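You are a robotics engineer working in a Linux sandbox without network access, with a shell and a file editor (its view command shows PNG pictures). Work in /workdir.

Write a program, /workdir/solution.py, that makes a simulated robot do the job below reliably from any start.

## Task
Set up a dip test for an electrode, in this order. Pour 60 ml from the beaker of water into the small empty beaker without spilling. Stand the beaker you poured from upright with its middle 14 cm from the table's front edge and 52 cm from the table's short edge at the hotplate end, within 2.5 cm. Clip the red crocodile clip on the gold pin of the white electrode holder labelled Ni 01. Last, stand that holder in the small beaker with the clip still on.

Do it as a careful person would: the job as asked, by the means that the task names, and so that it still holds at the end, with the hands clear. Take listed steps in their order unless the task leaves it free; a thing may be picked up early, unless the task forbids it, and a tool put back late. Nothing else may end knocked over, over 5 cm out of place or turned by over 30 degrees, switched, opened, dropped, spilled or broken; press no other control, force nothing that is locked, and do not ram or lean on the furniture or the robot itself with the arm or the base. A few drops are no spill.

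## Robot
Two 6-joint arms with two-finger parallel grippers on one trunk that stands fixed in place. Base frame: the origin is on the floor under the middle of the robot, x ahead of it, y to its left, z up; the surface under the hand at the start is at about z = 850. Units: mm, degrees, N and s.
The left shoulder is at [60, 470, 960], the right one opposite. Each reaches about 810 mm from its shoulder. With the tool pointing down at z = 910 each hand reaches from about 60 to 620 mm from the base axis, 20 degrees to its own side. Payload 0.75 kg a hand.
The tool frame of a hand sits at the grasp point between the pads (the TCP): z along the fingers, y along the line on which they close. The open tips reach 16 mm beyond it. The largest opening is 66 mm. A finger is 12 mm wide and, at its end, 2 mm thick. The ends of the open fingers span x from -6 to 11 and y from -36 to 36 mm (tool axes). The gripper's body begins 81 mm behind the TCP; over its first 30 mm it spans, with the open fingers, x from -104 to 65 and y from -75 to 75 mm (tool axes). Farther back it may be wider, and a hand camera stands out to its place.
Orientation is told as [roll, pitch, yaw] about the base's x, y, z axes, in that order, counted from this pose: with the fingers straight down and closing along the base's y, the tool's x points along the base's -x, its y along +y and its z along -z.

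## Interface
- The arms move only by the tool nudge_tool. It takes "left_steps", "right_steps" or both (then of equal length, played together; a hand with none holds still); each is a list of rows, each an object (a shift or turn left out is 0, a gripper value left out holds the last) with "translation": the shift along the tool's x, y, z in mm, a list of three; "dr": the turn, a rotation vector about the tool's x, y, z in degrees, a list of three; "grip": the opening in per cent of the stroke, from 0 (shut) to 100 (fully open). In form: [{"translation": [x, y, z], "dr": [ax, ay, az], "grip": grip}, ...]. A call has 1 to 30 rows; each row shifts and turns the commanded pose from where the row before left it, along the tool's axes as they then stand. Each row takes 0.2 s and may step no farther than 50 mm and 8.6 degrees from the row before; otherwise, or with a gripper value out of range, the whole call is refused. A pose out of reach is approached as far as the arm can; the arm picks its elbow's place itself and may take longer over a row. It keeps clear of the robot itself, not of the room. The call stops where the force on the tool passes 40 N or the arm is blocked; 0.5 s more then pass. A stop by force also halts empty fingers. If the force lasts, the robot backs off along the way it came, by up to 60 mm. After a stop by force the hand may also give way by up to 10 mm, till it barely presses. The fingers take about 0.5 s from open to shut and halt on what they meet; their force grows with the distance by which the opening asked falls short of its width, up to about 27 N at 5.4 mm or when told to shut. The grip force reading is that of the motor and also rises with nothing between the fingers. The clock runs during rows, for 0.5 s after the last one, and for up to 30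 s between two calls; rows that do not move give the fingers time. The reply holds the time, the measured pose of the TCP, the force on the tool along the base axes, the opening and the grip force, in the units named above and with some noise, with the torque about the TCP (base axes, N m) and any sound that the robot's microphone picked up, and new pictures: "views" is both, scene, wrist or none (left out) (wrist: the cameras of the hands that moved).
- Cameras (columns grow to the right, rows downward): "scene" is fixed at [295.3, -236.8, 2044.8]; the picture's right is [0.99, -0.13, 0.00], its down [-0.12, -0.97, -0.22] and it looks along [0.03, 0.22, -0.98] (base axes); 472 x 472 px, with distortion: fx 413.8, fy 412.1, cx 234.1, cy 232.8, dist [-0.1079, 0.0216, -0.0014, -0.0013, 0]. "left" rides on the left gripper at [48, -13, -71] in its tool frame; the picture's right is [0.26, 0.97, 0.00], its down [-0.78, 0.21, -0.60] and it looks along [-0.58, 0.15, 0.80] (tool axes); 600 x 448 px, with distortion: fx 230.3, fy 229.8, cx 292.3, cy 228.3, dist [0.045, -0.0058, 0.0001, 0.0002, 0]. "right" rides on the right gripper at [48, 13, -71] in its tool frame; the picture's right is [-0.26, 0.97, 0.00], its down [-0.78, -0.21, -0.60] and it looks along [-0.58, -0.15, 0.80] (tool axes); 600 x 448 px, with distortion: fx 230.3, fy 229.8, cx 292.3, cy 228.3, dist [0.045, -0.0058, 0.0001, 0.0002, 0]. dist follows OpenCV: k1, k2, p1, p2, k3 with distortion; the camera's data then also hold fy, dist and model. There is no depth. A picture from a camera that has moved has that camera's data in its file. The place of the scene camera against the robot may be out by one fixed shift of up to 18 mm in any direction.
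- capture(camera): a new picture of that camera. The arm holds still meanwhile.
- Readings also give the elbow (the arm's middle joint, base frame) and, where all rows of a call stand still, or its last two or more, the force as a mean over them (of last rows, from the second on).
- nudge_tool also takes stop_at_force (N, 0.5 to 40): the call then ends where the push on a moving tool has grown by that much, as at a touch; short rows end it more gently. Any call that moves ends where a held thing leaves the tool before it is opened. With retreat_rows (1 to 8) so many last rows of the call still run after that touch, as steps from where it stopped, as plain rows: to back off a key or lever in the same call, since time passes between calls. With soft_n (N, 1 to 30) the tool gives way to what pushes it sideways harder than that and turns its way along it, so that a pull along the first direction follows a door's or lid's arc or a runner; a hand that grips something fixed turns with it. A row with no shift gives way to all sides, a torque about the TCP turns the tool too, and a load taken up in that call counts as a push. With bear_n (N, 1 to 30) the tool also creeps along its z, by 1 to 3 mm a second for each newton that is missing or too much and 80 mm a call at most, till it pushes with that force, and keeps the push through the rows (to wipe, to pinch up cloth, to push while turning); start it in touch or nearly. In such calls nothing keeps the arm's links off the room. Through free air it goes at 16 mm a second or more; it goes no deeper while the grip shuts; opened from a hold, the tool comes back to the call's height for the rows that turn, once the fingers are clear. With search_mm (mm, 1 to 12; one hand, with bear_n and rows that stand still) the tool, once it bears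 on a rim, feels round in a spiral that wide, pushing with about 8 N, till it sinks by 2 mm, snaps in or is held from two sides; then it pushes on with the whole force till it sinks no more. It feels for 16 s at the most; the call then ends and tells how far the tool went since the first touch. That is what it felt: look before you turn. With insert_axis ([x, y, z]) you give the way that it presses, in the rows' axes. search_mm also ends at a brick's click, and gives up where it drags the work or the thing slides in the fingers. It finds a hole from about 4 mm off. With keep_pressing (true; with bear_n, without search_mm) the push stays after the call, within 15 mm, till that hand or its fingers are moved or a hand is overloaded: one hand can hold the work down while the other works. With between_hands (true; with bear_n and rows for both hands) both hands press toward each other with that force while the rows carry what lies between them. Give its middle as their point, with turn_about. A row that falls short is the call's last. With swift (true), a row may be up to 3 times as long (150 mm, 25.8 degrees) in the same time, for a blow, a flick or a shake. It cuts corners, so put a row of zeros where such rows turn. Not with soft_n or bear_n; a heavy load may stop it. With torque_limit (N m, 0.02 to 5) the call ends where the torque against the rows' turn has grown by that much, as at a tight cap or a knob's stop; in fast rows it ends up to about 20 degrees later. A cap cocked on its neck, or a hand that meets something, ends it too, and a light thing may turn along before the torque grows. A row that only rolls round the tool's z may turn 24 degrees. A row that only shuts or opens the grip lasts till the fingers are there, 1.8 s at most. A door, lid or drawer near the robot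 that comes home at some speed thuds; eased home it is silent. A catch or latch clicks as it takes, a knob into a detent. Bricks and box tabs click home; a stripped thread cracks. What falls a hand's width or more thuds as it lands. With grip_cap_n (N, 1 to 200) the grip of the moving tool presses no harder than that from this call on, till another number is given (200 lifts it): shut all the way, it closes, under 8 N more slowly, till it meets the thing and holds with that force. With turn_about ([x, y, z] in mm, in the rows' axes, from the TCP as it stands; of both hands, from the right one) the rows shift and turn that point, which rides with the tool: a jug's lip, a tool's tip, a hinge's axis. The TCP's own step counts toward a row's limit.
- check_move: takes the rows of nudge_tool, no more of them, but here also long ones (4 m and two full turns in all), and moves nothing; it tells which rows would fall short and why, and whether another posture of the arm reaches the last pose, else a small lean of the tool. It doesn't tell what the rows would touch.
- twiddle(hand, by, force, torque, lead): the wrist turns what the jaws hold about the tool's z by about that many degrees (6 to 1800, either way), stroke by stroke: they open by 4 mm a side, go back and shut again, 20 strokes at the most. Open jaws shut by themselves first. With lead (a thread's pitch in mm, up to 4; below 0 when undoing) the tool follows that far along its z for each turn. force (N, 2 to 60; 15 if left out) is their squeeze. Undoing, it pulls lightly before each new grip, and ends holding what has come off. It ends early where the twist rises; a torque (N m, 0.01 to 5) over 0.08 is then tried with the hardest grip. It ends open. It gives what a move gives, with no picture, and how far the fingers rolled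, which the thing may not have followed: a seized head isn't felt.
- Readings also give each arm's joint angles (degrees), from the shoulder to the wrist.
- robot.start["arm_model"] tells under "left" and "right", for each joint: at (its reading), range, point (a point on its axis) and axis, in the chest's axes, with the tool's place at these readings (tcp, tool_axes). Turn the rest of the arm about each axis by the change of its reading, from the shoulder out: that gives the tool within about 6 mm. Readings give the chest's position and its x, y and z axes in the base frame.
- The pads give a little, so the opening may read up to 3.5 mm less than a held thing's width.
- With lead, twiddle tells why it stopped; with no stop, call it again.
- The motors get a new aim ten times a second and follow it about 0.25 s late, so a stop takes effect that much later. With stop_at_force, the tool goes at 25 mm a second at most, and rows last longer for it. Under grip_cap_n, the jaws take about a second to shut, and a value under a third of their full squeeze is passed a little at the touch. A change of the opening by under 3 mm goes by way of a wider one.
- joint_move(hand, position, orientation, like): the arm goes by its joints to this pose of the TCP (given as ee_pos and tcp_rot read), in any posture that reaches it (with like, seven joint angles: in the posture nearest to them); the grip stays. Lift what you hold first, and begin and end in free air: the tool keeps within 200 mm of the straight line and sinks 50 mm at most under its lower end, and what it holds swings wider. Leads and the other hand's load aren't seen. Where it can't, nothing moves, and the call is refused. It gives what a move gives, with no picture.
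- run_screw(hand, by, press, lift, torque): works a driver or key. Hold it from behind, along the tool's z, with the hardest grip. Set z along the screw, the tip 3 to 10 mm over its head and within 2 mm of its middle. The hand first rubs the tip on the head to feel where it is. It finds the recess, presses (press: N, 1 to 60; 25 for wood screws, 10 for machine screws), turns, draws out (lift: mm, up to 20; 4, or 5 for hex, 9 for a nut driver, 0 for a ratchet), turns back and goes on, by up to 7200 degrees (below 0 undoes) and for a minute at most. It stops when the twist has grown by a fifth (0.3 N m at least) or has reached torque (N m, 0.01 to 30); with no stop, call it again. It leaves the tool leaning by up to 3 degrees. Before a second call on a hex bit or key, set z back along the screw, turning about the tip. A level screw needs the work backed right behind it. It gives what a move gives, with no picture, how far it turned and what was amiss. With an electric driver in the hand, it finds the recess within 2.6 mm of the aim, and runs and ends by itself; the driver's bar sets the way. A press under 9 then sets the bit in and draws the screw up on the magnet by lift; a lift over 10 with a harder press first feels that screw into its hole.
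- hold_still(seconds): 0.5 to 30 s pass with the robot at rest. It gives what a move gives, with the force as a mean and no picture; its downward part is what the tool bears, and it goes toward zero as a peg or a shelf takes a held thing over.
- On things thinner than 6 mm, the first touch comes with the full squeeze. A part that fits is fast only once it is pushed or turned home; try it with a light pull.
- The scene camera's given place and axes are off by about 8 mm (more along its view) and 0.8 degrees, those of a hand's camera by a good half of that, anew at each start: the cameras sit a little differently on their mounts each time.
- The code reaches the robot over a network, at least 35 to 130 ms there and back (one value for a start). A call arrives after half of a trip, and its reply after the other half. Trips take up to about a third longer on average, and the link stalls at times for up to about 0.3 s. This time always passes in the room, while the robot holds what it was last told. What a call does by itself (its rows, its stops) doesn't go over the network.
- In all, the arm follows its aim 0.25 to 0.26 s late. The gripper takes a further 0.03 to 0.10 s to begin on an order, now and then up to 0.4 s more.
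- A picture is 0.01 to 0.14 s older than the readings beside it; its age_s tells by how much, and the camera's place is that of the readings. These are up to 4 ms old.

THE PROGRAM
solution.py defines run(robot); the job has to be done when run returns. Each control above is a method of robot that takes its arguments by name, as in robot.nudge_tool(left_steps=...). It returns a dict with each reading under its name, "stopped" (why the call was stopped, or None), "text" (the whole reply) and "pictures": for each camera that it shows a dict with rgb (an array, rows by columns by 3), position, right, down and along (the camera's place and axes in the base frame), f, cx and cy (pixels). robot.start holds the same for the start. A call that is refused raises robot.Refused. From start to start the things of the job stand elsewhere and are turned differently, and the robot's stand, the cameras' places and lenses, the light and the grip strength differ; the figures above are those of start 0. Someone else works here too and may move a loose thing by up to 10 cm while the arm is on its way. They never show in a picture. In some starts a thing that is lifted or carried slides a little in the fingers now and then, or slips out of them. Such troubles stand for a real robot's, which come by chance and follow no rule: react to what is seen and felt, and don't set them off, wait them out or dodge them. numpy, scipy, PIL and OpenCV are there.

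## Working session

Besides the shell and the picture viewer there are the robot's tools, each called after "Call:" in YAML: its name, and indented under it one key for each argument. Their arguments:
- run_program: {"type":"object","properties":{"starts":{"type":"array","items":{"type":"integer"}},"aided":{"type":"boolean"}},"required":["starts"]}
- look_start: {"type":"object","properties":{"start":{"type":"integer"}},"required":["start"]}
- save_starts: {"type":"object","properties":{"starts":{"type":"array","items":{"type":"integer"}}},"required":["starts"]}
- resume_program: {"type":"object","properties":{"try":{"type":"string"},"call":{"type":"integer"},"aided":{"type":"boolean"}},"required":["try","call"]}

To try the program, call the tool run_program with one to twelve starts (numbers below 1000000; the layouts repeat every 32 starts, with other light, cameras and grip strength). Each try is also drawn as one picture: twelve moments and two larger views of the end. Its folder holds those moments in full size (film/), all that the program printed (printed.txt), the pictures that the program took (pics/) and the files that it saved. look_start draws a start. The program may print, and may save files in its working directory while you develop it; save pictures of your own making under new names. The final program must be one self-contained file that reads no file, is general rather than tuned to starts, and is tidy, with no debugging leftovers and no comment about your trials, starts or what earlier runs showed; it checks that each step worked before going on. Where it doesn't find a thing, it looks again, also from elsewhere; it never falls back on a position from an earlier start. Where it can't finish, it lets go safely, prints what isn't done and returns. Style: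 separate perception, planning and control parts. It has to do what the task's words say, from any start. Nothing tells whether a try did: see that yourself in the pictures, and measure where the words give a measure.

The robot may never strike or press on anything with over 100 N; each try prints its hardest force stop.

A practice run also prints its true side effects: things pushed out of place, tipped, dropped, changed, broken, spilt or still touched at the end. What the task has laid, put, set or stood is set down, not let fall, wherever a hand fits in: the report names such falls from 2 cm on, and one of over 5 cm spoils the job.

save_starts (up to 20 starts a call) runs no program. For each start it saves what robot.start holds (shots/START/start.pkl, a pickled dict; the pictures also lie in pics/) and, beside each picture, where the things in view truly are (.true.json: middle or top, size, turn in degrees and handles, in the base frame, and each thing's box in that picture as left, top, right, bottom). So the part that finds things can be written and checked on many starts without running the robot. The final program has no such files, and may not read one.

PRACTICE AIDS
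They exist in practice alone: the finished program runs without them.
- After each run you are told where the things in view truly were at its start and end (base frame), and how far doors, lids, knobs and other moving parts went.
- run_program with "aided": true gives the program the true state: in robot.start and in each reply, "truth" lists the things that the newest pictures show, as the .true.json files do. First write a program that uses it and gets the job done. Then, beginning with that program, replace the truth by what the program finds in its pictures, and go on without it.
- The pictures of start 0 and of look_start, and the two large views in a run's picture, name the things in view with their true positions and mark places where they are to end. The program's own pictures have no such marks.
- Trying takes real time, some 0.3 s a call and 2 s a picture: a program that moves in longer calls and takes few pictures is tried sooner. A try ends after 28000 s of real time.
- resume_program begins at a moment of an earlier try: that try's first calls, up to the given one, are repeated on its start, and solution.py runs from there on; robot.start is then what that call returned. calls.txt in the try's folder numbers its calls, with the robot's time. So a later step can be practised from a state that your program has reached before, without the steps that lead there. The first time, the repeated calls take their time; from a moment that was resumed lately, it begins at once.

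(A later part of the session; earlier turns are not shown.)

```bash
cd /workdir && sed -n 420,900p solution.py
```

```text
    for view in views:
        light = blurred(view.channels["light"], 0.7)
        step = abs(view.sample(light, strip + 1.5 * outward) - view.sample(light, strip - 1.5 * outward))
        near = np.linalg.norm(strip - view.pose.pos, axis=-1) < 2 * (view.pose.pos[2] - TABLE_Z)
        clear = near & view.sees(strip + 3 * outward) & view.sees(strip - 3 * outward)
        steps, seen = steps + (clear * step / (step + 0.1)).sum(1), seen + clear.sum(1)
    clearness = steps / (seen + 5)
    lines = (clearness == ndimage.maximum_filter1d(clearness, 7)) & (clearness > max(0.25, 0.6 * clearness.max()))
    return float(offsets[lines][0]) if lines.any() else None


# ---- the hand's own fingers

def finger_edges(opening):
    """The straight edges that outline each finger's end from its camera, in the tool frame."""
    near, far = np.array([8.7, opening / 2 + 1.7, 16.0]), np.array([-0.9, opening / 2 - 0.15, 16.0])
    edges = np.array([[near, near + [4.9, 10.5, -24.0]],
                      [far, far + [-12.3, 3.4, -35.0]],
                      [near - [0, 1.7, 0], far]])
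    return np.concatenate([edges, edges * [1, -1, 1]])


def camera_shift_on_mount(views, mount):
    """How far the camera sits off its mount pose, from pictures that show the open fingers."""
    edges = finger_edges(STROKE)
    shares = [np.linspace(0.15, 0.9, count) for count in (12, 12, 4) * 2]
    points = np.vstack([a + share[:, None] * (b - a) for (a, b), share in zip(edges, shares)])
    along = np.vstack([np.tile(unit(b - a), (len(share), 1)) for (a, b), share in zip(edges, shares)])
    soft = {sigma: [blurred(view.channels["light"], sigma) for view in views] for sigma in (2.5, 1.3, 0.9)}

    def search(centre, step, count, sigma):
        ticks = step * np.arange(-count, count + 1)
        shifts = centre + np.stack(np.meshgrid(ticks, ticks, ticks), -1).reshape(-1, 3)
        local = mount.local(points - shifts[:, None])
        pixels = views[0].pixels_of(local)
        tangent = views[0].pixels_of(local + along @ mount.rot) - pixels
        normal = sigma * tangent[..., ::-1] * [1, -1] / (np.linalg.norm(tangent, axis=-1, keepdims=True) + 1e-9)
        steps = [abs(pick(image, pixels + normal) - pick(image, pixels - normal)) for image in soft[sigma]]
        score = np.mean([np.sqrt(step / (step + 0.4)).mean(1) for step in steps], 0)
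        order = np.argsort(-score)
        return shifts[order], score[order]

    starts = []
    for shift in search(np.zeros(3), 1.4, 11, 2.5)[0][:300]:
        if len(starts) < 8 and all(norm(shift - other) > 3 for other in starts):
            starts.append(shift)
    fits = [search(search(start, 0.5, 4, 1.3)[0][0], 0.15, 4, 0.9) for start in starts]
    return max(fits, key=lambda fit: fit[1][0])[0][0]


def clear_of_fingers(view, mount, opening):
    """Mask of the picture's part that the hand's own fingers leave free."""
    free = np.ones(view.grey.shape, np.uint8)
    edges = finger_edges(opening)
    for near, far in (edges[:2], edges[3:5]):
        tips = view.pixels_of(mount.local([near[0], far[0]]))
        backs = view.pixels_of(mount.local([near[1], far[1]]))
        ends = [tip + 900 * unit(back - tip) for tip, back in zip(tips, backs)]
        corner = ends[0] + ends[1] - tips[0]
        cv2.fillPoly(free, [np.round([tips[0], ends[0], corner, ends[1], tips[1]]).astype(np.int32)], 0)
    return cv2.erode(free, np.ones((7, 7)), borderValue=0)


# ---- fitting outlines

@dataclass
class Line:
    """Points along a thing's edge, the way it runs there, and how it shows in a picture."""

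    points: np.ndarray
    along: np.ndarray
    channel: str
    contrast: float


def closed_line(points, channel, contrast):
    along = np.roll(points, -1, 0) - np.roll(points, 1, 0)
    return Line(points, along / np.linalg.norm(along, axis=1, keepdims=True), channel, contrast)


def straight_line(start, end, count, channel, contrast):
    shares = (np.arange(count)[:, None] + 0.5) / count
    return Line(start + shares * (end - start), np.tile(unit(end - start), (count, 1)), channel, contrast)


def line_match(view, line, places, turns, sigma):
    """For each pose and each point of the line, how clearly the picture has an edge along it, and if it is seen."""
    turns = view.pose.rot.T @ turns
    local = line.points @ turns.transpose(0, 2, 1) + view.pose.local(places)[:, None]
    along = line.along @ turns.transpose(0, 2, 1)
    x, y = np.moveaxis(along[..., :2] * local[..., 2:] - local[..., :2] * along[..., 2:], -1, 0)
    pixels = view.pixels_of(local)
    xx, xy, yy = np.moveaxis(pick(view.edges(line.channel, sigma), pixels), -1, 0)
    lengthwise = np.maximum(xx * x * x + 2 * xy * x * y + yy * y * y, 0) / (x * x + y * y + 1e-9)
    lengthwise, crosswise = np.sqrt(lengthwise), np.sqrt(np.maximum(xx + yy - lengthwise, 0))
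    seen = pick(view.free, pixels, cv2.INTER_NEAREST, cv2.BORDER_CONSTANT)
    return seen * (crosswise - lengthwise) / (crosswise + lengthwise + line.contrast), seen


def outline_scores(views, shape, pose, places, turns, blur=0.0):
    """How well a shape fits the pictures at each of some poses near the given one, and how much of it is seen."""
    matches, seen = [], []
    for view in views:
        pixels_per_mm = view.focal[0] / norm(view.pose.pos - pose.pos)
        sigma = max(0.5, 2.0 ** round(math.log2(0.6 * blur * pixels_per_mm + 0.01)))
        for line in shape.lines(pose.local(view.pose.pos)):
            match, visible = line_match(view, line, places, turns, sigma)
            matches.append(match)
            seen.append(visible)
    return np.hstack(matches).mean(1), np.hstack(seen).mean(1)


def fit_outline(views, shape, pose, freedoms, reach, frame=None):
    """The pose near the given one at which a shape fits the pictures best, and how well its seen part does.

    Each freedom is a shift and a turn in the frame, of about 1 mm at the outline; reach is how many are tried."""
    count = {1: 12, 2: 8, 3: 5, 4: 3}[len(freedoms)]
    step = reach / count
    while True:
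        about = frame or pose
        motions = step * (np.indices([2 * count + 1] * len(freedoms)).reshape(len(freedoms), -1).T - count) @ freedoms
        turns = Rotation.from_rotvec(motions[:, 3:] @ about.rot.T, degrees=True).as_matrix()
        places = about.apply(motions[:, :3]) + turns @ (pose.pos - about.pos)
        scores, seen = outline_scores(views, shape, pose, places, turns @ pose.rot, step)
        best = np.argmax(scores)
        pose = Pose(places[best], turns[best] @ pose.rot)
        if step < 0.15:
            return pose, float(scores[best] / max(seen[best], 0.4))
        count = min(count, 3)
        step /= 2


SLIDING, SHIFTING = np.eye(6)[:2], np.eye(6)[:3]


def score_at(views, shape, pose):
    """How well the seen part of a shape fits the pictures at just this pose."""
    scores, seen = outline_scores(views, shape, pose, pose.pos[None], pose.rot[None])
    return float(scores[0] / max(seen[0], 0.4))


def hold_seen(views, shape, tool, held, turn, reach):
    """A pinched thing's pose in the hand, and how well it fits: the known pose, unless one near it fits clearly better.

    For each mm that it may slide, it may turn by this angle about the line on which the fingers close."""
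    _, known = fit_outline(views, shape, tool @ held, SHIFTING, 1.5, tool)
    pose, score = fit_outline(views, shape, tool @ held, np.diag([1, 0.5, 1, 0, turn, 0])[[0, 1, 2, 4]], reach, tool)
    return (tool.inverse() @ pose, score) if score > known + 0.03 else (held, known)


# ---- the beakers

def spout_share(angles):
    """How much of the spout's length stands out from the rim at these angles from it."""
    return np.exp(-(abs(wrap(angles)) / 16) ** 1.7)


@dataclass(frozen=True)
class BeakerKind:
    """A beaker's shape in its own frame: z up from the middle of its foot, x toward its spout."""

    name: str
    radius: float
    rim: float
    height: float

    GLASS = 1.0
    FLOOR = 4.7
    SPOUT = 6.4
    FAINT = 0.05
    CLEAR_FIT = 0.21

    @property
    def bore(self):
        return self.radius - self.GLASS

    @property
    def ml_per_mm(self):
        return math.pi * self.bore ** 2 / 1000

    @property
    def lip(self):
        return np.array([self.rim + self.SPOUT - 1.5, 0.0, self.height - 1])

    def ring(self, radius, height, count=36, spout=0.0):
        angles = np.linspace(-180, 180, count, endpoint=False)
        radii = radius + spout * spout_share(angles)
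        return np.column_stack([radii * np.cos(np.radians(angles)), radii * np.sin(np.radians(angles)), np.full(count, height)])

    def lines(self, eye):
        rim = closed_line(self.ring(self.rim, self.height - 1, 90, self.SPOUT), "light", self.FAINT)
        foot = closed_line(self.ring(self.radius - 0.6, 2.0, 48), "light", self.FAINT)
        if norm(eye[:2]) < 2 * self.radius:
            return [rim, foot]
        near = foot.points[:, :2] @ eye[:2] > 0
        aside = math.degrees(math.acos(self.radius / norm(eye[:2])))
        sides = [self.radius * heading(azimuth_of(eye) + angle) for angle in (aside, -aside)]
        return [rim, replace(foot, points=foot.points[near], along=foot.along[near]),
                *[straight_line(side + 5 * UP, side + (self.height - 10) * UP, 16, "light", self.FAINT) for side in sides]]

    def surface(self):
        walls = [self.ring(self.radius + 0.5, height) for height in np.linspace(0, self.height - 8, 12)]
        return np.vstack([*walls, self.ring(self.rim, self.height, 72, self.SPOUT)])

    def candidates(self, views, centre, half, step=1.5):
        """Beakers of this kind that the pictures may show in a square of the table."""
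        feet = level_patch(centre, half, step, 0)
        votes = sum(ring_votes(view, feet + height * UP, radius, step) * weight for view in views
                    for radius, height, weight in ((self.rim - 1, self.height - 1, 1.0), (self.radius - 1, 1.0, 0.6)))
        return [Beaker(self, foot).refitted(views, 3.0) for foot in feet[peaks(votes, 5, 15)]]


WATER_BEAKER = BeakerKind("beaker of water", 30.0, 33.5, 84.0)
SMALL_BEAKER = BeakerKind("small beaker", 25.0, 28.0, 71.0)


@dataclass
class Beaker:
    kind: BeakerKind
    foot: np.ndarray
    spout: float = 0.0
    score: float = 0.0
    ml: float = 0.0

    @property
    def pose(self):
        return Pose(self.foot, rotation(self.spout * UP))

    @property
    def top(self):
        return self.foot + self.kind.height * UP

    def refitted(self, views, reach):
        pose, score = fit_outline(views, self.kind, self.pose, SLIDING, reach)
        return replace(self, foot=pose.pos, score=score)

    def out_and_over(self, points):
        """How far the points lie outside the rim, and above it."""
        x, y, z = (points - self.foot).T
        rim = self.kind.rim + self.kind.SPOUT * spout_share(np.degrees(np.arctan2(y, x)) - self.spout)
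        return np.hypot(x, y) - rim, z - self.kind.height

    def distance(self, points):
        out, over = self.out_and_over(points)
        return float(np.where((out > 0) & (over > 0), np.hypot(out, over), np.maximum(out, over)).min())


def ring_votes(view, patch, radius, step):
    """How much the picture, laid on a level patch, shows a ring of this radius around each of its points."""
    pixels = view.project(patch)
    xx, xy, yy = np.moveaxis(edge_field(pick(view.channels["light"], pixels), 0.8), -1, 0)
    weight = pick(view.free, pixels, cv2.INTER_NEAREST, cv2.BORDER_CONSTANT) / (xx + yy + 0.02 ** 2)
    y, x = step * (np.indices([2 * round(radius / step) + 7] * 2) - round(radius / step) - 3)
    ring = np.exp(-0.5 * ((np.hypot(x, y) - radius) / (0.7 * step)) ** 2)
    ring /= ring.sum() * (x * x + y * y + 1e-6)
    return (cv2.filter2D((xx - yy) * weight, -1, ring * (x * x - y * y), borderType=cv2.BORDER_CONSTANT)
            + cv2.filter2D(2 * xy * weight, -1, ring * 2 * x * y, borderType=cv2.BORDER_CONSTANT))


def peaks(votes, count, apart):
    """Indices of the highest local maxima."""
    rows, cols = np.nonzero(votes == cv2.dilate(votes, np.ones((apart, apart))))
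    order = np.argsort(-votes[rows, cols])[:count]
    return rows[order], cols[order]


def rim_scores(view, kind, places, spouts):
    """How clearly the rim shows as a bright line, for beakers at these places with these spouts."""
    rings = [kind.ring(kind.rim - 1.2 + out, kind.height - 1, 120, kind.SPOUT) for out in (0, -2.2, 2.2)]
    turns = Rotation.from_euler("z", np.reshape(spouts, (-1, 1)), degrees=True).as_matrix()
    rim, inner, outer = [ring @ turns.transpose(0, 2, 1) + np.reshape(places, (-1, 1, 3)) for ring in rings]
    light = blurred(view.channels["light"], 0.7)
    ridge = view.sample(light, rim) - 0.35 * view.sample(light, inner) - 0.65 * view.sample(light, outer)
    return (view.sees(rim) * ridge / (abs(ridge) + 0.08)).mean(1)


def with_spout(views, beaker):
    """The beaker with its place and spout fitted to its rim, from pictures taken above it."""
    def best(feet, spouts):
        places, angles = np.repeat(feet, len(spouts), 0), np.tile(spouts, len(feet))
        scores = sum(rim_scores(view, beaker.kind, places, angles) for view in views)
        return places[np.argmax(scores)], angles[np.argmax(scores)], scores.reshape(len(feet), -1)

    foot, _, _ = best(level_patch(beaker.foot, 2.4, 0.4, 0).reshape(-1, 3), np.arange(0, 360, 45))
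    foot, spout, scores = best(level_patch(foot, 0.4, 0.4, 0).reshape(-1, 3), np.arange(0, 360, 2))
    scores = scores.max(0)
    lead = (scores.max() - scores[abs(wrap(np.arange(0, 360, 2) - spout)) > 20].max()) / len(views)
    return replace(beaker, foot=foot, spout=float(wrap(spout))), lead


def water_in(views, beaker):
    """Millilitres in a standing beaker, read from where the bluish water ends on its far wall."""
    kind, heights = beaker.kind, np.arange(7.0, beaker.kind.height - 6, 0.25)
    ring = kind.ring(kind.bore - 0.6, 0.0, 72)
    slopes = []
    for view in views:
        far_side = ring[ring[:, 0] < -4] @ rotation(azimuth_of(view.pose.pos - beaker.foot) * UP).T
        wall = beaker.foot + far_side + heights[:, None, None] * UP
        slope = 4 * ndimage.gaussian_filter1d(view.sample(blurred(view.channels["red"], 0.7), wall), 3, axis=0, order=1)
        slopes.append(np.sort(slope * view.sees(wall))[:, 6:-9].mean(1))
    slope = np.mean(slopes, 0)
    if slope.max() < 0.0045:
        return 0.0
    top = np.maximum(slope - 0.7 * slope.max(), 0) * (abs(heights - heights[np.argmax(slope)]) < 4)
    return float(top @ heights / top.sum() - kind.FLOOR) * kind.ml_per_mm


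# ---- the electrode holder and the clip

def rod(start, end, radius, end_radius=None):
    """Points on the two ends of a round rod."""
    start, end = [np.array(point if np.ndim(point) else [point, 0, 0], float) for point in (start, end)]
    across = np.array([np.cross(UP, unit(end - start)), UP])
    ring = np.array([heading(angle)[:2] for angle in range(0, 360, 15)]) @ across
    return np.vstack([start + radius * ring, end + (end_radius or radius) * ring])


def block(xs, ys, zs):
    return np.array([[x, y, z] for x in xs for y in ys for z in zs], float)


@dataclass(eq=False)
class Solid:
    """An opaque thing's convex parts, each with the channel and contrast of its outline. x runs along it."""

    name: str
    parts: list
    red_spot: float
    height: float
    dip: float
    rolls: tuple

    CLEAR_FIT = 0.26

    def lying(self, spot, azimuth, roll=0.0):
        """Its pose as it lies on the table with its red part over the spot."""
        rot = rotation(azimuth * UP) @ rotation([0, self.dip, 0]) @ rotation([roll, 0, 0])
        return Pose(at_height(spot, self.height) - self.red_spot * rot[:, 0], rot)

    def laid(self, pose):
        """The lying pose that is nearest to any pose."""
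        spot, azimuth = pose.apply([self.red_spot, 0, 0]), azimuth_of(pose.rot[:, 0])
        return min((self.lying(spot, azimuth, roll) for roll in self.rolls), key=lambda lying: lying.gap(pose)[1])

    def hide(self, view, pose):
        """Leave out the part of a picture that the thing covers."""
        for points, _, _ in self.parts:
            cv2.fillConvexPoly(view.free, cv2.convexHull(np.round(view.project(pose.apply(points))).astype(np.int32)), 0)

    def surface(self):
        return np.vstack([np.linspace(*np.split(points, 2), 7).reshape(-1, 3)[::2] for points, _, _ in self.parts])

    def lines(self, eye):
        ahead = unit(-eye)
        aside = unit(np.cross(ahead, [0.6, 0.8, 0.01]))
        axes = np.array([aside, np.cross(ahead, aside)])

        def flat(points):
            return (points - eye) @ axes.T / ((points - eye) @ ahead)[:, None]

        hulls = [ConvexHull(flat(points)) for points, _, _ in self.parts]
        lines = []
        for (points, channel, contrast), hull in zip(self.parts, hulls):
            corners = points[np.append(hull.vertices, hull.vertices[0])]
            sides = np.diff(corners, axis=0)
            lengths = np.linalg.norm(sides, axis=1)
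            places = np.interp(np.arange(0.7, lengths.sum(), 1.5), np.cumsum([0, *lengths]), np.arange(len(corners)))
            side = places.astype(int)
            samples = corners[side] + (places - side)[:, None] * sides[side]
            free = np.ones(len(samples), bool)
            for (_, other_channel, _), other in zip(self.parts, hulls):
                if other is not hull and (channel != "red" or other_channel == "red"):
                    free &= (flat(samples) @ other.equations[:, :2].T + other.equations[:, 2]).max(1) > 0.4 / norm(eye)
            if free.any():
                lines.append(Line(samples[free], (sides / lengths[:, None])[side[free]], channel, contrast))
        return lines

    def candidates(self, views, centre, half):
        """The ways in which the pictures may show this thing lying in a square of the table."""
        patch = level_patch(centre, half, 1.0, self.height)
        seen = [view.sees(patch) / ((patch - view.pose.pos) ** 2).sum(-1) for view in views]
        red = sum(weight * np.clip(view.sample(view.channels["red"], patch), 0, 0.5) for view, weight in zip(views, seen))
        found = []
        for spot in patch[peaks(blurred(red / (sum(seen) + 1e-7), 4.0), 4, 15)]:
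            poses = [self.lying(spot, azimuth, roll) for roll in self.rolls for azimuth in range(0, 360, 10)]
            scores = [outline_scores(views, self, pose, pose.pos[None], pose.rot[None], 2.0)[0][0] for pose in poses]
            found += [Lying(self, poses[index]).refitted(views, 5.0) for index in np.argsort(scores)[-2:]]
        return found


PIN_TIP, PLATE_TIP, CLIPPED = -26.5, 91.5, -14.5
HOLDER = Solid("electrode holder", [(rod(-6.5, 6.5, 7.5), "red", 0.08),
                                    (rod(6.5, 78.5, 5.0), "light", 0.25),
                                    (rod(PIN_TIP, -6.5, 1.0), "light", 0.15),
                                    (block((78.5, PLATE_TIP), (-0.3, 0.3), (-4, 4)), "light", 0.5)], 0.0, 7.5, 2.0, (0,))
CLIP = Solid("red clip", [(rod(-39, -16, 5.5), "red", 0.08),
                          (rod(-52, -39, 3.6), "red", 0.08),
                          (rod([-18, -4, 0], [-37, -16, 0], 2.0), "red", 0.08),
                          (block((-16, 0), (-3.25, 3.25), (-2.5, 2.5)), "light", 0.2)], -27.0, 5.5, 0.0, (0, -90, 180))
LYING = np.array([[1, 0, 0, 0, 0, 0], [0, 1, 0, 0, 0, 0], [0, 0, 0, 0, 0, 1.5]])
LEANING = np.array([[1, 0, 0, 0, 0, 0], [0, 1, 0, 0, 0, 0], [0, 0, 0, 0.7, 0, 0], [0, 0, 0, 0, 0.7, 0]])


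@dataclass
class Lying:
    """A solid that lies on the table."""

    kind: Solid
    pose: Pose
    score: float = 0.0

    @property
    def top(self):
        return self.pose.apply([self.kind.red_spot, 0, 0])

    def refitted(self, views, reach):
        return Lying(self.kind, *fit_outline(views, self.kind, self.pose, LYING, reach, Pose(self.top, np.eye(3))))


def clip_on_pin(views, holder):
    """The clip's pose in the holder's frame that fits the pictures best around the pin, and how well it does."""
    fits = [fit_outline(views, CLIP, holder @ Pose(np.array([CLIPPED, 0, 0]), rotation([roll, 0, 0])), SHIFTING, 2.5)
            for roll in range(0, 360, 30)]
    pose, score = max(fits, key=lambda fit: fit[1])
    return holder.inverse() @ pose, score


def is_clipped(views, holder):
    return clip_on_pin(views, holder)[1] > 0.2


def holder_in_beaker(views, small):
    """The pose of a holder that leans in the small beaker that fits the pictures best, and how well it does."""
    poses = []
    for azimuth in range(0, 360, 8):
        for lean in (20, 25, 30):
            rot = rotation(azimuth * UP) @ rotation([0, 90 - lean, 0])
            tip = small.foot + (small.kind.height * math.tan(math.radians(lean)) - 20) * heading(azimuth) + small.kind.FLOOR * UP
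            poses.append(Pose(tip - PLATE_TIP * rot[:, 0], rot))
    scores = [outline_scores(views, HOLDER, pose, pose.pos[None], pose.rot[None], 3.0)[0][0] for pose in poses]
    fits = [fit_outline(views, HOLDER, poses[index], LEANING, 4.0, Pose(poses[index].apply([45, 0, 0]), np.eye(3)))
            for index in np.argsort(scores)[-3:]]
    return max(fits, key=lambda fit: fit[1])


# ================================================================= planning

STRAIGHT_WRIST = 6.0


def hand_points(opening):
    """Points on the outside of the gripper, in the tool frame."""
    points = []
    for back in np.linspace(0, 97, 17):
        xs = np.linspace(-1.5 - 0.36 * back, 9.5 + 0.22 * back + 0.15 * max(back - 35, 0), 6)
        for y in (opening / 2 + 0.09 * back, opening / 2 + 2 + 0.46 * back):
            points += [[x, side * y, 16 - back] for x in xs for side in (1, -1)]
    for z in (-81, -111):
        points += [[x, y, z] for x in np.linspace(-104, 65, 9) for y in np.linspace(-75, 75, 9)]
    points += [[x, y, -66] for x in (38, 60) for y in (-25, 0, 25)]
    points += [[*(50 * heading(angle))[:2], z] for angle in range(0, 360, 45) for z in (-140, -175, -210)]
    return np.array(points, float)


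def arm_points(calibration, q, hand):
    """Points on the outside of a forearm and of its hand at these joint readings."""
    _, joints, axes = calibration.chain.links(q)
    across = np.array([axes[2], np.cross(axes[2], axes[3])])
    girth = 48 * np.array([heading(angle)[:2] for angle in range(0, 360, 60)]) @ across
    forearm = np.linspace(joints[2], joints[3], 9)[:, None] + girth + calibration.values[12:]
    return np.vstack([calibration.tool(q).apply(hand), forearm.reshape(-1, 3)])


def sampled(poses, step=12.0, angle=4.0):
    """Poses at short intervals along the straight lines through the given ones."""
    samples = [poses[0]]
    for start, end in zip(poses, poses[1:]):
        distance, turn = start.gap(end)
        count = max(1, math.ceil(distance / step), math.ceil(turn / angle))
        samples += [start.toward(end, (index + 1) / count) for index in range(count)]
    return samples
```

```bash
cd /workdir && sed -n 900,1350p solution.py
```

```text
    return samples


def strain(chain, q):
    """Grows where the wrist or the elbow is nearly straight, or a joint is near its end."""
    return max(0.0, 20 - abs(q[4])) / 10 + max(0.0, 50 - q[2]) / 8 + max(0.0, 10 - chain.room(q)) / 5


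@dataclass
class Space:
    """The room in which one arm may move, with what it has to keep clear of."""

    calibration: Calibration
    hand: np.ndarray
    other_arm: cKDTree
    beakers: list
    back: float
    floor: float = 25.0
    gap: float = 20.0
    apart: float = 30.0
    sight: float = 0.95

    def margin(self, q):
        """By how much the arm keeps its distances at these joint readings."""
        points = arm_points(self.calibration, q, self.hand)
        height = points[:, 2] - TABLE_Z
        return min(height.min() - self.floor,
                   np.maximum(self.back - points[:, 0], height - EQUIPMENT_HEIGHT).min(),
                   self.other_arm.query(points, distance_upper_bound=80)[0].min() - self.apart,
                   *[beaker.distance(points) - self.gap for beaker in self.beakers])

    def line(self, poses, q):
        """Postures that take the tool smoothly and freely through the poses from near q, or None."""
        postures = []
        for pose in sampled(poses):
            q = nearest(self.calibration.postures(pose), q)
            if q is None or abs(q[4]) < STRAIGHT_WRIST or (postures and abs(q - postures[-1]).max() > 20):
                return None
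            postures.append(q)
        return postures if all(self.margin(q) >= 0 for q in postures[::-1]) else None

    def strain(self, *poses):
        """The strain of the easiest postures for these poses, added up; infinite out of reach."""
        return sum(min((strain(self.calibration.chain, q) for q in self.calibration.postures(pose)), default=math.inf)
                   for pose in poses)

    def ways_to(self, start, pose):
        """The free routes to each posture for a pose."""
        chain = self.calibration.chain
        goals = sorted(self.calibration.postures(pose), key=lambda q: strain(chain, q) + abs(q - start).max() / 200)
        return filter(None, (self.route(start, q) for q in goals if self.margin(q) >= 0))

    def route(self, start, goal):
        """Postures to swing through on a free way from start to goal, or None."""
        least = min(0.0, self.margin(start) - 1)

        def free(a, b):
            return all(self.margin(q) >= least for q in np.linspace(a, b, 2 + int(abs((b - a) * [2, 2, 2, 1, 1, 1]).max() / 4)))

        for lift, fold in ((0, 0), (7, 0), (15, 0), (25, 0), (25, 25), (45, 35)):
            way = [start, *[q + [0, -lift, fold, 0, 0, 0] for q in (start, goal) if lift], goal]
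            if all(self.calibration.chain.room(q) > 0 for q in way[1:]) and all(map(free, way, way[1:])):
                return way[1:]
        return None

    def hides(self, camera, target):
        """Whether the other arm stands in the cone from the camera to a ball around the target, up to its share `sight`."""
        shares = np.linspace(0.1, self.sight, 12)
        return bool((self.other_arm.query(camera + shares[:, None] * (target - camera))[0] < 10 + 30 * shares).any())

    def viewpoint(self, start, target, distances, slant, side):
        """A route to a posture whose camera sees the target from about this far off the vertical and this side, or None."""
        mount = self.calibration.mount()
        options = []
        for azimuth in range(-180, 180, 15):
            for lean in range(-80, 51, 10):
                rot = tool_rotation(azimuth, lean)
                back = -rot @ rotation([0, -17, 0]) @ UP
                cost = abs(math.degrees(math.acos(back[2])) - slant) / 10
                cost += 0.0 if side is None else abs(wrap(azimuth_of(back) - side)) / 50
                for rank, distance in enumerate(distances):
                    camera = target + distance * back
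                    for q in self.calibration.postures(Pose(camera - rot @ (mount.pos * [1, 0, 1]), rot)):
                        effort = abs(q - start).max() / 120 + strain(self.calibration.chain, q)
                        options.append((cost + 0.7 * rank + effort, camera, q))
        for _, camera, q in sorted(options, key=lambda option: option[0]):
            if self.margin(q) >= 0 and not self.hides(camera, target):
                way = self.route(start, q)
                if way:
                    return way
        return None


def cheapest(options):
    """The options that can be had, cheapest first; each begins with its cost."""
    return sorted((option for option in options if option[0] < math.inf), key=lambda option: option[0])


def touching(space, gap=6.0):
    """The space for work at the table's top."""
    return replace(space, floor=-6.0, gap=gap)


# ---- handling the beaker of water

CARRY_HEIGHT = 20.0
OUTFLOW_HEIGHT = 82.0
BEAKER_HOLDS = ((38.0, 60.0), (45.0, 67.0))


def beaker_holds(asides):
    """Poses of the beaker in the hand: held low from the side, with its spout this far aside."""
    return [Pose(height * UP, tool_rotation(-aside, lean)).inverse() for height, lean in BEAKER_HOLDS for aside in asides]


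def hand_at(held, foot, spout):
    """The tool's pose that has the held beaker upright at this place."""
    return Pose(foot, rotation(spout * UP)) @ held.inverse()


def side_approach(grasp):
    """Poses that take the open hand from above down behind a beaker and around it."""
    behind = grasp.shifted(-55 * heading(azimuth_of(grasp.rot[:, 2])))
    return [behind.shifted(100 * UP), behind, grasp]


def hand_and_beaker(held):
    return np.vstack([hand_points(2 * WATER_BEAKER.radius), held.apply(WATER_BEAKER.surface())])


def with_beaker(space, held):
    """The space of a hand that carries the beaker."""
    others = [beaker for beaker in space.beakers if beaker.kind is not WATER_BEAKER]
    return replace(space, hand=hand_and_beaker(held), beakers=others, floor=12.0, gap=4.0)


def beaker_pickups(space, start, water, held):
    """Free routes to the approach of a hold, each with the postures from there until the beaker is lifted."""
    grasp = water.pose @ held.inverse()
    approach = side_approach(grasp)
    beside = replace(with_beaker(space, held), hand=hand_points(STROKE), gap=7.0)
    for route in space.ways_to(start, approach[0]):
        postures = beside.line([*approach, grasp.shifted(CARRY_HEIGHT * UP)], route[-1])
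        if postures:
            yield route, postures


def upright_way(space, q, held, foot, spout):
    """Postures that carry the beaker upright and low to a place, straight or by a detour, or None."""
    start, end = space.calibration.tool(q), hand_at(held, foot, spout)
    start = start.shifted(max(0.0, end.pos[2] - start.pos[2]) * UP)
    halfway = start.toward(end, 0.5)
    aside = heading(azimuth_of(end.pos - start.pos) + 90)
    ways = (space.line([start, halfway.shifted(detour * aside), end], q) for detour in (0, 35, -35, 70, -70))
    return next(filter(None, ways), None)


def staying_at(tilts):
    """How much water can stay in the big beaker at these tilts."""
    bore = WATER_BEAKER.bore
    across = np.linspace(-bore, bore, 101)
    depths = OUTFLOW_HEIGHT - WATER_BEAKER.FLOOR - np.multiply.outer(np.tan(np.radians(tilts)), bore - across)
    return np.maximum(depths, 0) @ (2 * np.sqrt(bore ** 2 - across ** 2)) * (across[1] - across[0]) / 1000


def tilt_leaving(ml):
    """The tilt at which this much water stays in the big beaker."""
    tilts = np.arange(0.0, 85.0, 0.5)
    return float(np.interp(-ml, -staying_at(tilts), tilts))


def gush_tilts(ml, dose):
    """The tilt at which this much water begins to flow, and that at which a gush gives the dose before the rest has drained."""
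    undrained = 6.0 + dose / 9
    return tilt_leaving(ml), tilt_leaving(ml - dose - undrained)


@dataclass
class Pour:
    """A pour over the spout in one direction, with the lip low over the small beaker and short of its middle."""

    small: Beaker
    direction: float
    first_flow: float
    held: Pose

    GAP = 5.0
    SHORT_AT_START, SHORT_AT_END = 8.5, 4.0

    @cached_property
    def outside(self):
        return hand_and_beaker(self.held)

    @property
    def ready_tilt(self):
        return self.first_flow - 8

    def pose(self, tilt, short=SHORT_AT_START):
        ahead = heading(self.direction)
        rot = rotation(tilt * np.cross(UP, ahead)) @ rotation(self.direction * UP)
        back = np.interp(tilt, [0, self.first_flow - 5], [54, short])
        lip = at_height(self.small.foot - back * ahead, self.small.kind.height)
        tool = Pose(lip - rot @ WATER_BEAKER.lip, rot) @ self.held.inverse()
        out, over = self.small.out_and_over(tool.apply(self.outside))
        over_rim = (self.GAP - over - 3 * np.maximum(out - self.GAP, 0)).max()
        over_table = CARRY_HEIGHT - self.small.kind.height - over.min()
        return tool.shifted(max(over_rim, over_table) * UP)

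    def poses(self, start, end):
        return [self.pose(tilt) for tilt in np.linspace(start, end, 2 + int(abs(end - start) / 3))]

    def gush(self, top):
        """Poses, one a row, that tilt the beaker briskly this far and back: a trickle would run down its wall.

        The lip comes forward as the stream weakens and curls back."""
        forth = [self.pose(tilt) for tilt in np.arange(top, self.ready_tilt, -5.5)[::-1]]
        hold = [self.pose(top, short) for short in np.linspace(self.SHORT_AT_START, self.SHORT_AT_END, 5)[1:]]
        back = [self.pose(tilt, self.SHORT_AT_END).shifted(min(5.0, 2.5 * row) * UP)
                for row, tilt in enumerate(np.arange(top - 7, self.ready_tilt - 2, -7.0), 1)]
        return forth + hold + back

    def fall(self, tilt):
        """How far above the small beaker's rim the lip is."""
        return (self.pose(tilt) @ self.held).apply(WATER_BEAKER.lip)[2] - TABLE_Z - self.small.kind.height


def pour_options(space, held, small, tilts):
    """The pours that a hold allows between two tilts, with their costs."""
    for direction in range(-180, 180, 15):
        pour = Pour(small, direction, tilts[0], held)
        cost = space.strain(pour.pose(tilts[1] + 2))
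        if cost < math.inf:
            yield cost + space.strain(pour.pose(0), pour.pose(tilts[0])) + sum(map(pour.fall, tilts)) / 8, pour


def pour_way(space, q, pour, last_tilt):
    """Postures that carry the lifted beaker to a pour's start, and those of the pour itself, or None."""
    space = with_beaker(space, pour.held)
    carry = upright_way(replace(space, gap=8.0), q, pour.held, (pour.pose(0) @ pour.held).pos, pour.direction)
    tipping = carry and replace(space, gap=2.0).line(pour.poses(0, last_tilt + 2), carry[-1])
    return (carry, tipping) if tipping else None


def plan_pour(space, start, water, small, tilts, can_watch):
    """The best way to pick the beaker up and pour in the other hand's sight: the route, the pour and its postures, or None."""
    options, pickups = [], {}
    for index, held in enumerate(beaker_holds(range(-60, 61, 15))):
        cost = space.strain(*side_approach(water.pose @ held.inverse()))
        if cost < math.inf:
            pickups[index] = list(beaker_pickups(space, start, water, held))
        if pickups.get(index):
            options += [(cost / 2 + more + abs(wrap(pour.direction - water.spout)) / 90, index, pour)
                        for more, pour in pour_options(space, held, small, tilts)]
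    for _, index, pour in cheapest(options)[:40]:
        for route, taking in pickups[index]:
            way = pour_way(space, taking[-1], pour, tilts[1])
            postures = way and taking + way[0] + way[1]
            if way and can_watch(postures):
                return route, pour, postures
    return None


def plan_pour_from_hand(space, q, planned, small, tilts):
    """The planned pour, or the best one if that no longer fits, and the postures that lead to its start; or None."""
    spout = azimuth_of((space.calibration.tool(q) @ planned.held).rot[:, 0])
    options = [(0.0, planned)] if small is planned.small else []
    options += [(cost + abs(wrap(pour.direction - spout)) / 90, pour)
                for cost, pour in pour_options(space, planned.held, small, tilts)]
    for _, pour in cheapest(options):
        way = pour_way(space, q, pour, tilts[1])
        if way:
            return pour, way[0]
    return None


def standing_way(space, q, held, place, spout):
    """Postures that carry the beaker over a place where the hand can then let it go, or None."""
    carrying = replace(with_beaker(space, held), gap=8.0)
    way = upright_way(carrying, q, held, at_height(place, CARRY_HEIGHT), spout)
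    leaving = side_approach(hand_at(held, place, spout))[::-1]
    return way if way and replace(carrying, hand=hand_points(STROKE)).line(leaving, way[-1]) else None


def plan_standing(space, q, held, places, spouts):
    """A way to stand the held beaker at the first place that has room: its postures, the place and the spout."""
    spout_now = azimuth_of((space.calibration.tool(q) @ held).rot[:, 0])
    for place in places:
        options = [(space.strain(*side_approach(hand_at(held, place, spout))) + abs(wrap(spout - spout_now)) / 90, spout)
                   for spout in spouts]
        for _, spout in cheapest(options):
            way = standing_way(space, q, held, place, spout)
            if way:
                return way, place, spout
    return None


def plan_move(space, start, water, places, spouts):
    """A way to pick the beaker up and stand it anew: the route to it, the hold, the place and the spout, or None."""
    holds = beaker_holds(range(-180, 180, 15))
    for _, held in cheapest((space.strain(*side_approach(water.pose @ held.inverse())), held) for held in holds):
        for route, taking in beaker_pickups(space, start, water, held):
            standing = plan_standing(space, taking[-1], held, places, spouts)
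            if standing:
                return route, held, *standing[1:]
    return None


def plan_turn(space, start, water, small, goal, tilts, can_watch):
    """A move of the beaker after which a pour can be planned; failing that, one that brings that nearer."""
    best = azimuth_of(goal - space.calibration.chain.shoulder) - 30
    moves = []
    near_goal = max((goal + 55 * heading(angle) for angle in (30, 90)), key=lambda place: norm(place - small.foot))
    for place in (water.foot, near_goal):
        for spout in best + np.array([0, -45, 45, -75, 75, -105, 105, -135]):
            move = plan_move(space, start, water, [place], [spout])
            turned = replace(water, foot=place, spout=spout)
            if move and plan_pour(replace(space, beakers=[turned, small]), start, turned, small, tilts, can_watch):
                return move
            moves += [move] if move else []
    return min(moves, key=lambda move: abs(wrap(move[3] - best)), default=None)


def places_around(goal, small, reaches=(8, 16)):
    """The goal and the places near it, first those that leave the small beaker room."""
    places = [goal] + [goal + reach * heading(angle) for reach in reaches for angle in range(0, 360, 60)]
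    return sorted(places, key=lambda place: norm(place - goal) + 2 * max(0.0, 85 - norm(place - small.foot)))


# ---- handling the clip and the holder

CLIP_OPENING, HOLDER_OPENING = 38.0, 32.0
PIN_GAP = 14.0
HOVER = 100.0
HOLDER_HOME = (400.0, -150.0)


def top_grasp(pose, along, lean, turn=0.0, aside=0.0, roll=0.0):
    """The tool over a place along a lying thing, with its fingertips just clear of the table."""
    rot = rotation(roll * pose.rot[:, 0]) @ tool_rotation(azimuth_of(pose.rot[:, 0]) + turn, lean)
    tips = block((-1.5, 9.5), (-HOLDER_OPENING / 2, HOLDER_OPENING / 2), (16,)) @ rot.T
    grasp = Pose(pose.apply([along, 0, 0]) - rot @ [4, 0, 11] + aside, rot)
    return grasp.shifted((TABLE_Z + 1.3 - grasp.pos[2] - tips[:, 2].min()) * UP)


def clip_grasp(clip, lean):
    """The clip's body and lever between the fingers, its jaws in the camera's view."""
    return top_grasp(clip, -31.0, lean, aside=-5.5 * clip.rot[:, 1] * [1, 1, 0])


def holder_grasp(holder, lean):
    """The holder's cap between the fingers, with the hand leaning back over the pin."""
    return top_grasp(holder, 0.0, -lean, turn=180.0)


def top_pickups(space, start, grasp, opening):
    """Free routes to a place above a grasp, each with the posture at the grasp."""
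    hover = grasp.shifted(HOVER * UP)
    for route in space.ways_to(start, hover):
        way = replace(touching(space), hand=hand_points(opening)).line([hover, grasp], route[-1])
        if way:
            yield route, way[-1]


def without_roll(held):
    """A held thing's pose in the hand, turned about its length so that its y axis goes with the hand's."""
    along = held.rot[:, 0]
    up = unit(np.cross(along, [0, -np.sign(along[0]), 0]))
    return Pose(held.pos, np.column_stack([along, np.cross(up, along), up]))


def before_pin(holder, held, distance):
    """The tool's pose that has the held clip in line with the pin, its jaws' tip this far from the pin's."""
    return Pose(holder.apply([PIN_TIP - distance, 0, 0]), holder.rot) @ without_roll(held).inverse()


def low_way(space, q, end, height=22.0):
    """Postures that lift the tool a little, take it over a pose and lower it there, or None."""
    start = space.calibration.tool(q)
    top = max(start.pos[2], end.pos[2] + height) - TABLE_Z
    return space.line([start, replace(start, pos=at_height(start.pos, top)), replace(end, pos=at_height(end.pos, top)), end], q)


def plan_clipping(space, start, clip, holder):
    """A route to the clip from which the hand can take it to the pin and push it on, and the hand's lean, or None."""
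    low = replace(touching(space), hand=hand_points(CLIP_OPENING - 8))
    options = [(space.strain(clip_grasp(clip, lean).shifted(HOVER * UP)) + abs(lean - 10) / 20, lean) for lean in (10, 20, 30, 0)]
    for _, lean in cheapest(options):
        held = clip_grasp(clip, lean).inverse() @ clip
        ready, pushed = before_pin(holder, held, PIN_GAP), before_pin(holder, held, PIN_TIP - CLIPPED - 4)
        for route, q in top_pickups(space, start, clip_grasp(clip, lean), CLIP_OPENING):
            way = low_way(low, q, ready)
            if way and low.line([ready, pushed, pushed.shifted(HOVER * UP)], way[-1]):
                return route, lean
    return None


def holder_upright(held, tip, azimuth, tilt):
    """The tool's pose, leaning toward the azimuth, that has the held holder's tip here and its top tilted back."""
    rise = math.degrees(math.atan2(held.rot[2, 0], held.rot[0, 0]))
    rot = tool_rotation(azimuth, 90 - rise + tilt)
    return Pose(tip - rot @ held.apply([PLATE_TIP, 0, 0]), rot)


def dip_poses(held, small, azimuth, tilt):
    """The tool with the holder's tip over the small beaker, with it on the bottom, and drawn back afterward."""
    over = holder_upright(held, at_height(small.foot, small.kind.height + 16), azimuth, tilt)
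    down = holder_upright(held, at_height(small.foot + 4 * heading(azimuth), 4.0), azimuth, tilt)
    away = down.shifted(-75 * down.rot[:, 2])
    return over, down, away


def with_holder(space, held):
    """The space of a hand that carries the holder with the clip on it."""
    load = np.vstack([HOLDER.surface(), CLIP.surface() + [CLIPPED, 0, 0]])
    return replace(space, hand=np.vstack([hand_points(15), held.apply(load)]), floor=20.0, gap=10.0)


def plan_dip(space, q, held, small):
    """A way from the lifted holder to the small beaker: the route to its rim, the hand's azimuth and the tilt, or None."""
    options = [(space.strain(*dip_poses(held, small, azimuth, tilt)) + abs(azimuth - 85) / 40 + abs(tilt - 16) / 6, azimuth, tilt)
               for azimuth in range(10, 161, 15) for tilt in (16, 8, 0)]
    beside = replace(touching(space, 4.0), hand=hand_points(HOLDER_OPENING))
    for _, azimuth, tilt in cheapest(options):
        poses = dip_poses(held, small, azimuth, tilt)
        for route in with_holder(space, held).ways_to(q, poses[0]):
            if beside.line(poses, route[-1]):
                return route, azimuth, tilt
    return None


def plan_holder(space, start, holder, small):
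    """A route to the holder from which the hand can stand it in the small beaker, or None.

    With it come the hand's lean, its azimuth at the beaker and the postures that the arm will pass."""
    for lean in (33, 24, 15):
        grasp = holder_grasp(holder, lean)
        held = grasp.inverse() @ holder
        for route, low in top_pickups(space, start, grasp, HOLDER_OPENING):
            dip = plan_dip(space, route[-1], held, small)
            if dip:
                stops = [low, route[-1], *dip[0]]
                stops += [nearest(space.calibration.postures(pose), stops[-1]) for pose in dip_poses(held, small, *dip[1:])]
                return route, lean, dip[1], [q for a, b in zip(stops, stops[1:]) for q in np.linspace(a, b, 4)]
    return None


def laying_pose(space, q, held, grasp):
    """Where to lay the lifted holder down: as near to its grasp as there is room."""
    space, start = touching(with_holder(space, held), 3.0), space.calibration.tool(q)
    places = [grasp.shifted(distance * heading(angle)) for distance in (0, 40, 80) for angle in (-90, -135, 180, 0)]
    return next((down for down in places if space.line([start, down.shifted(HOVER * UP), down], q)), grasp)
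```

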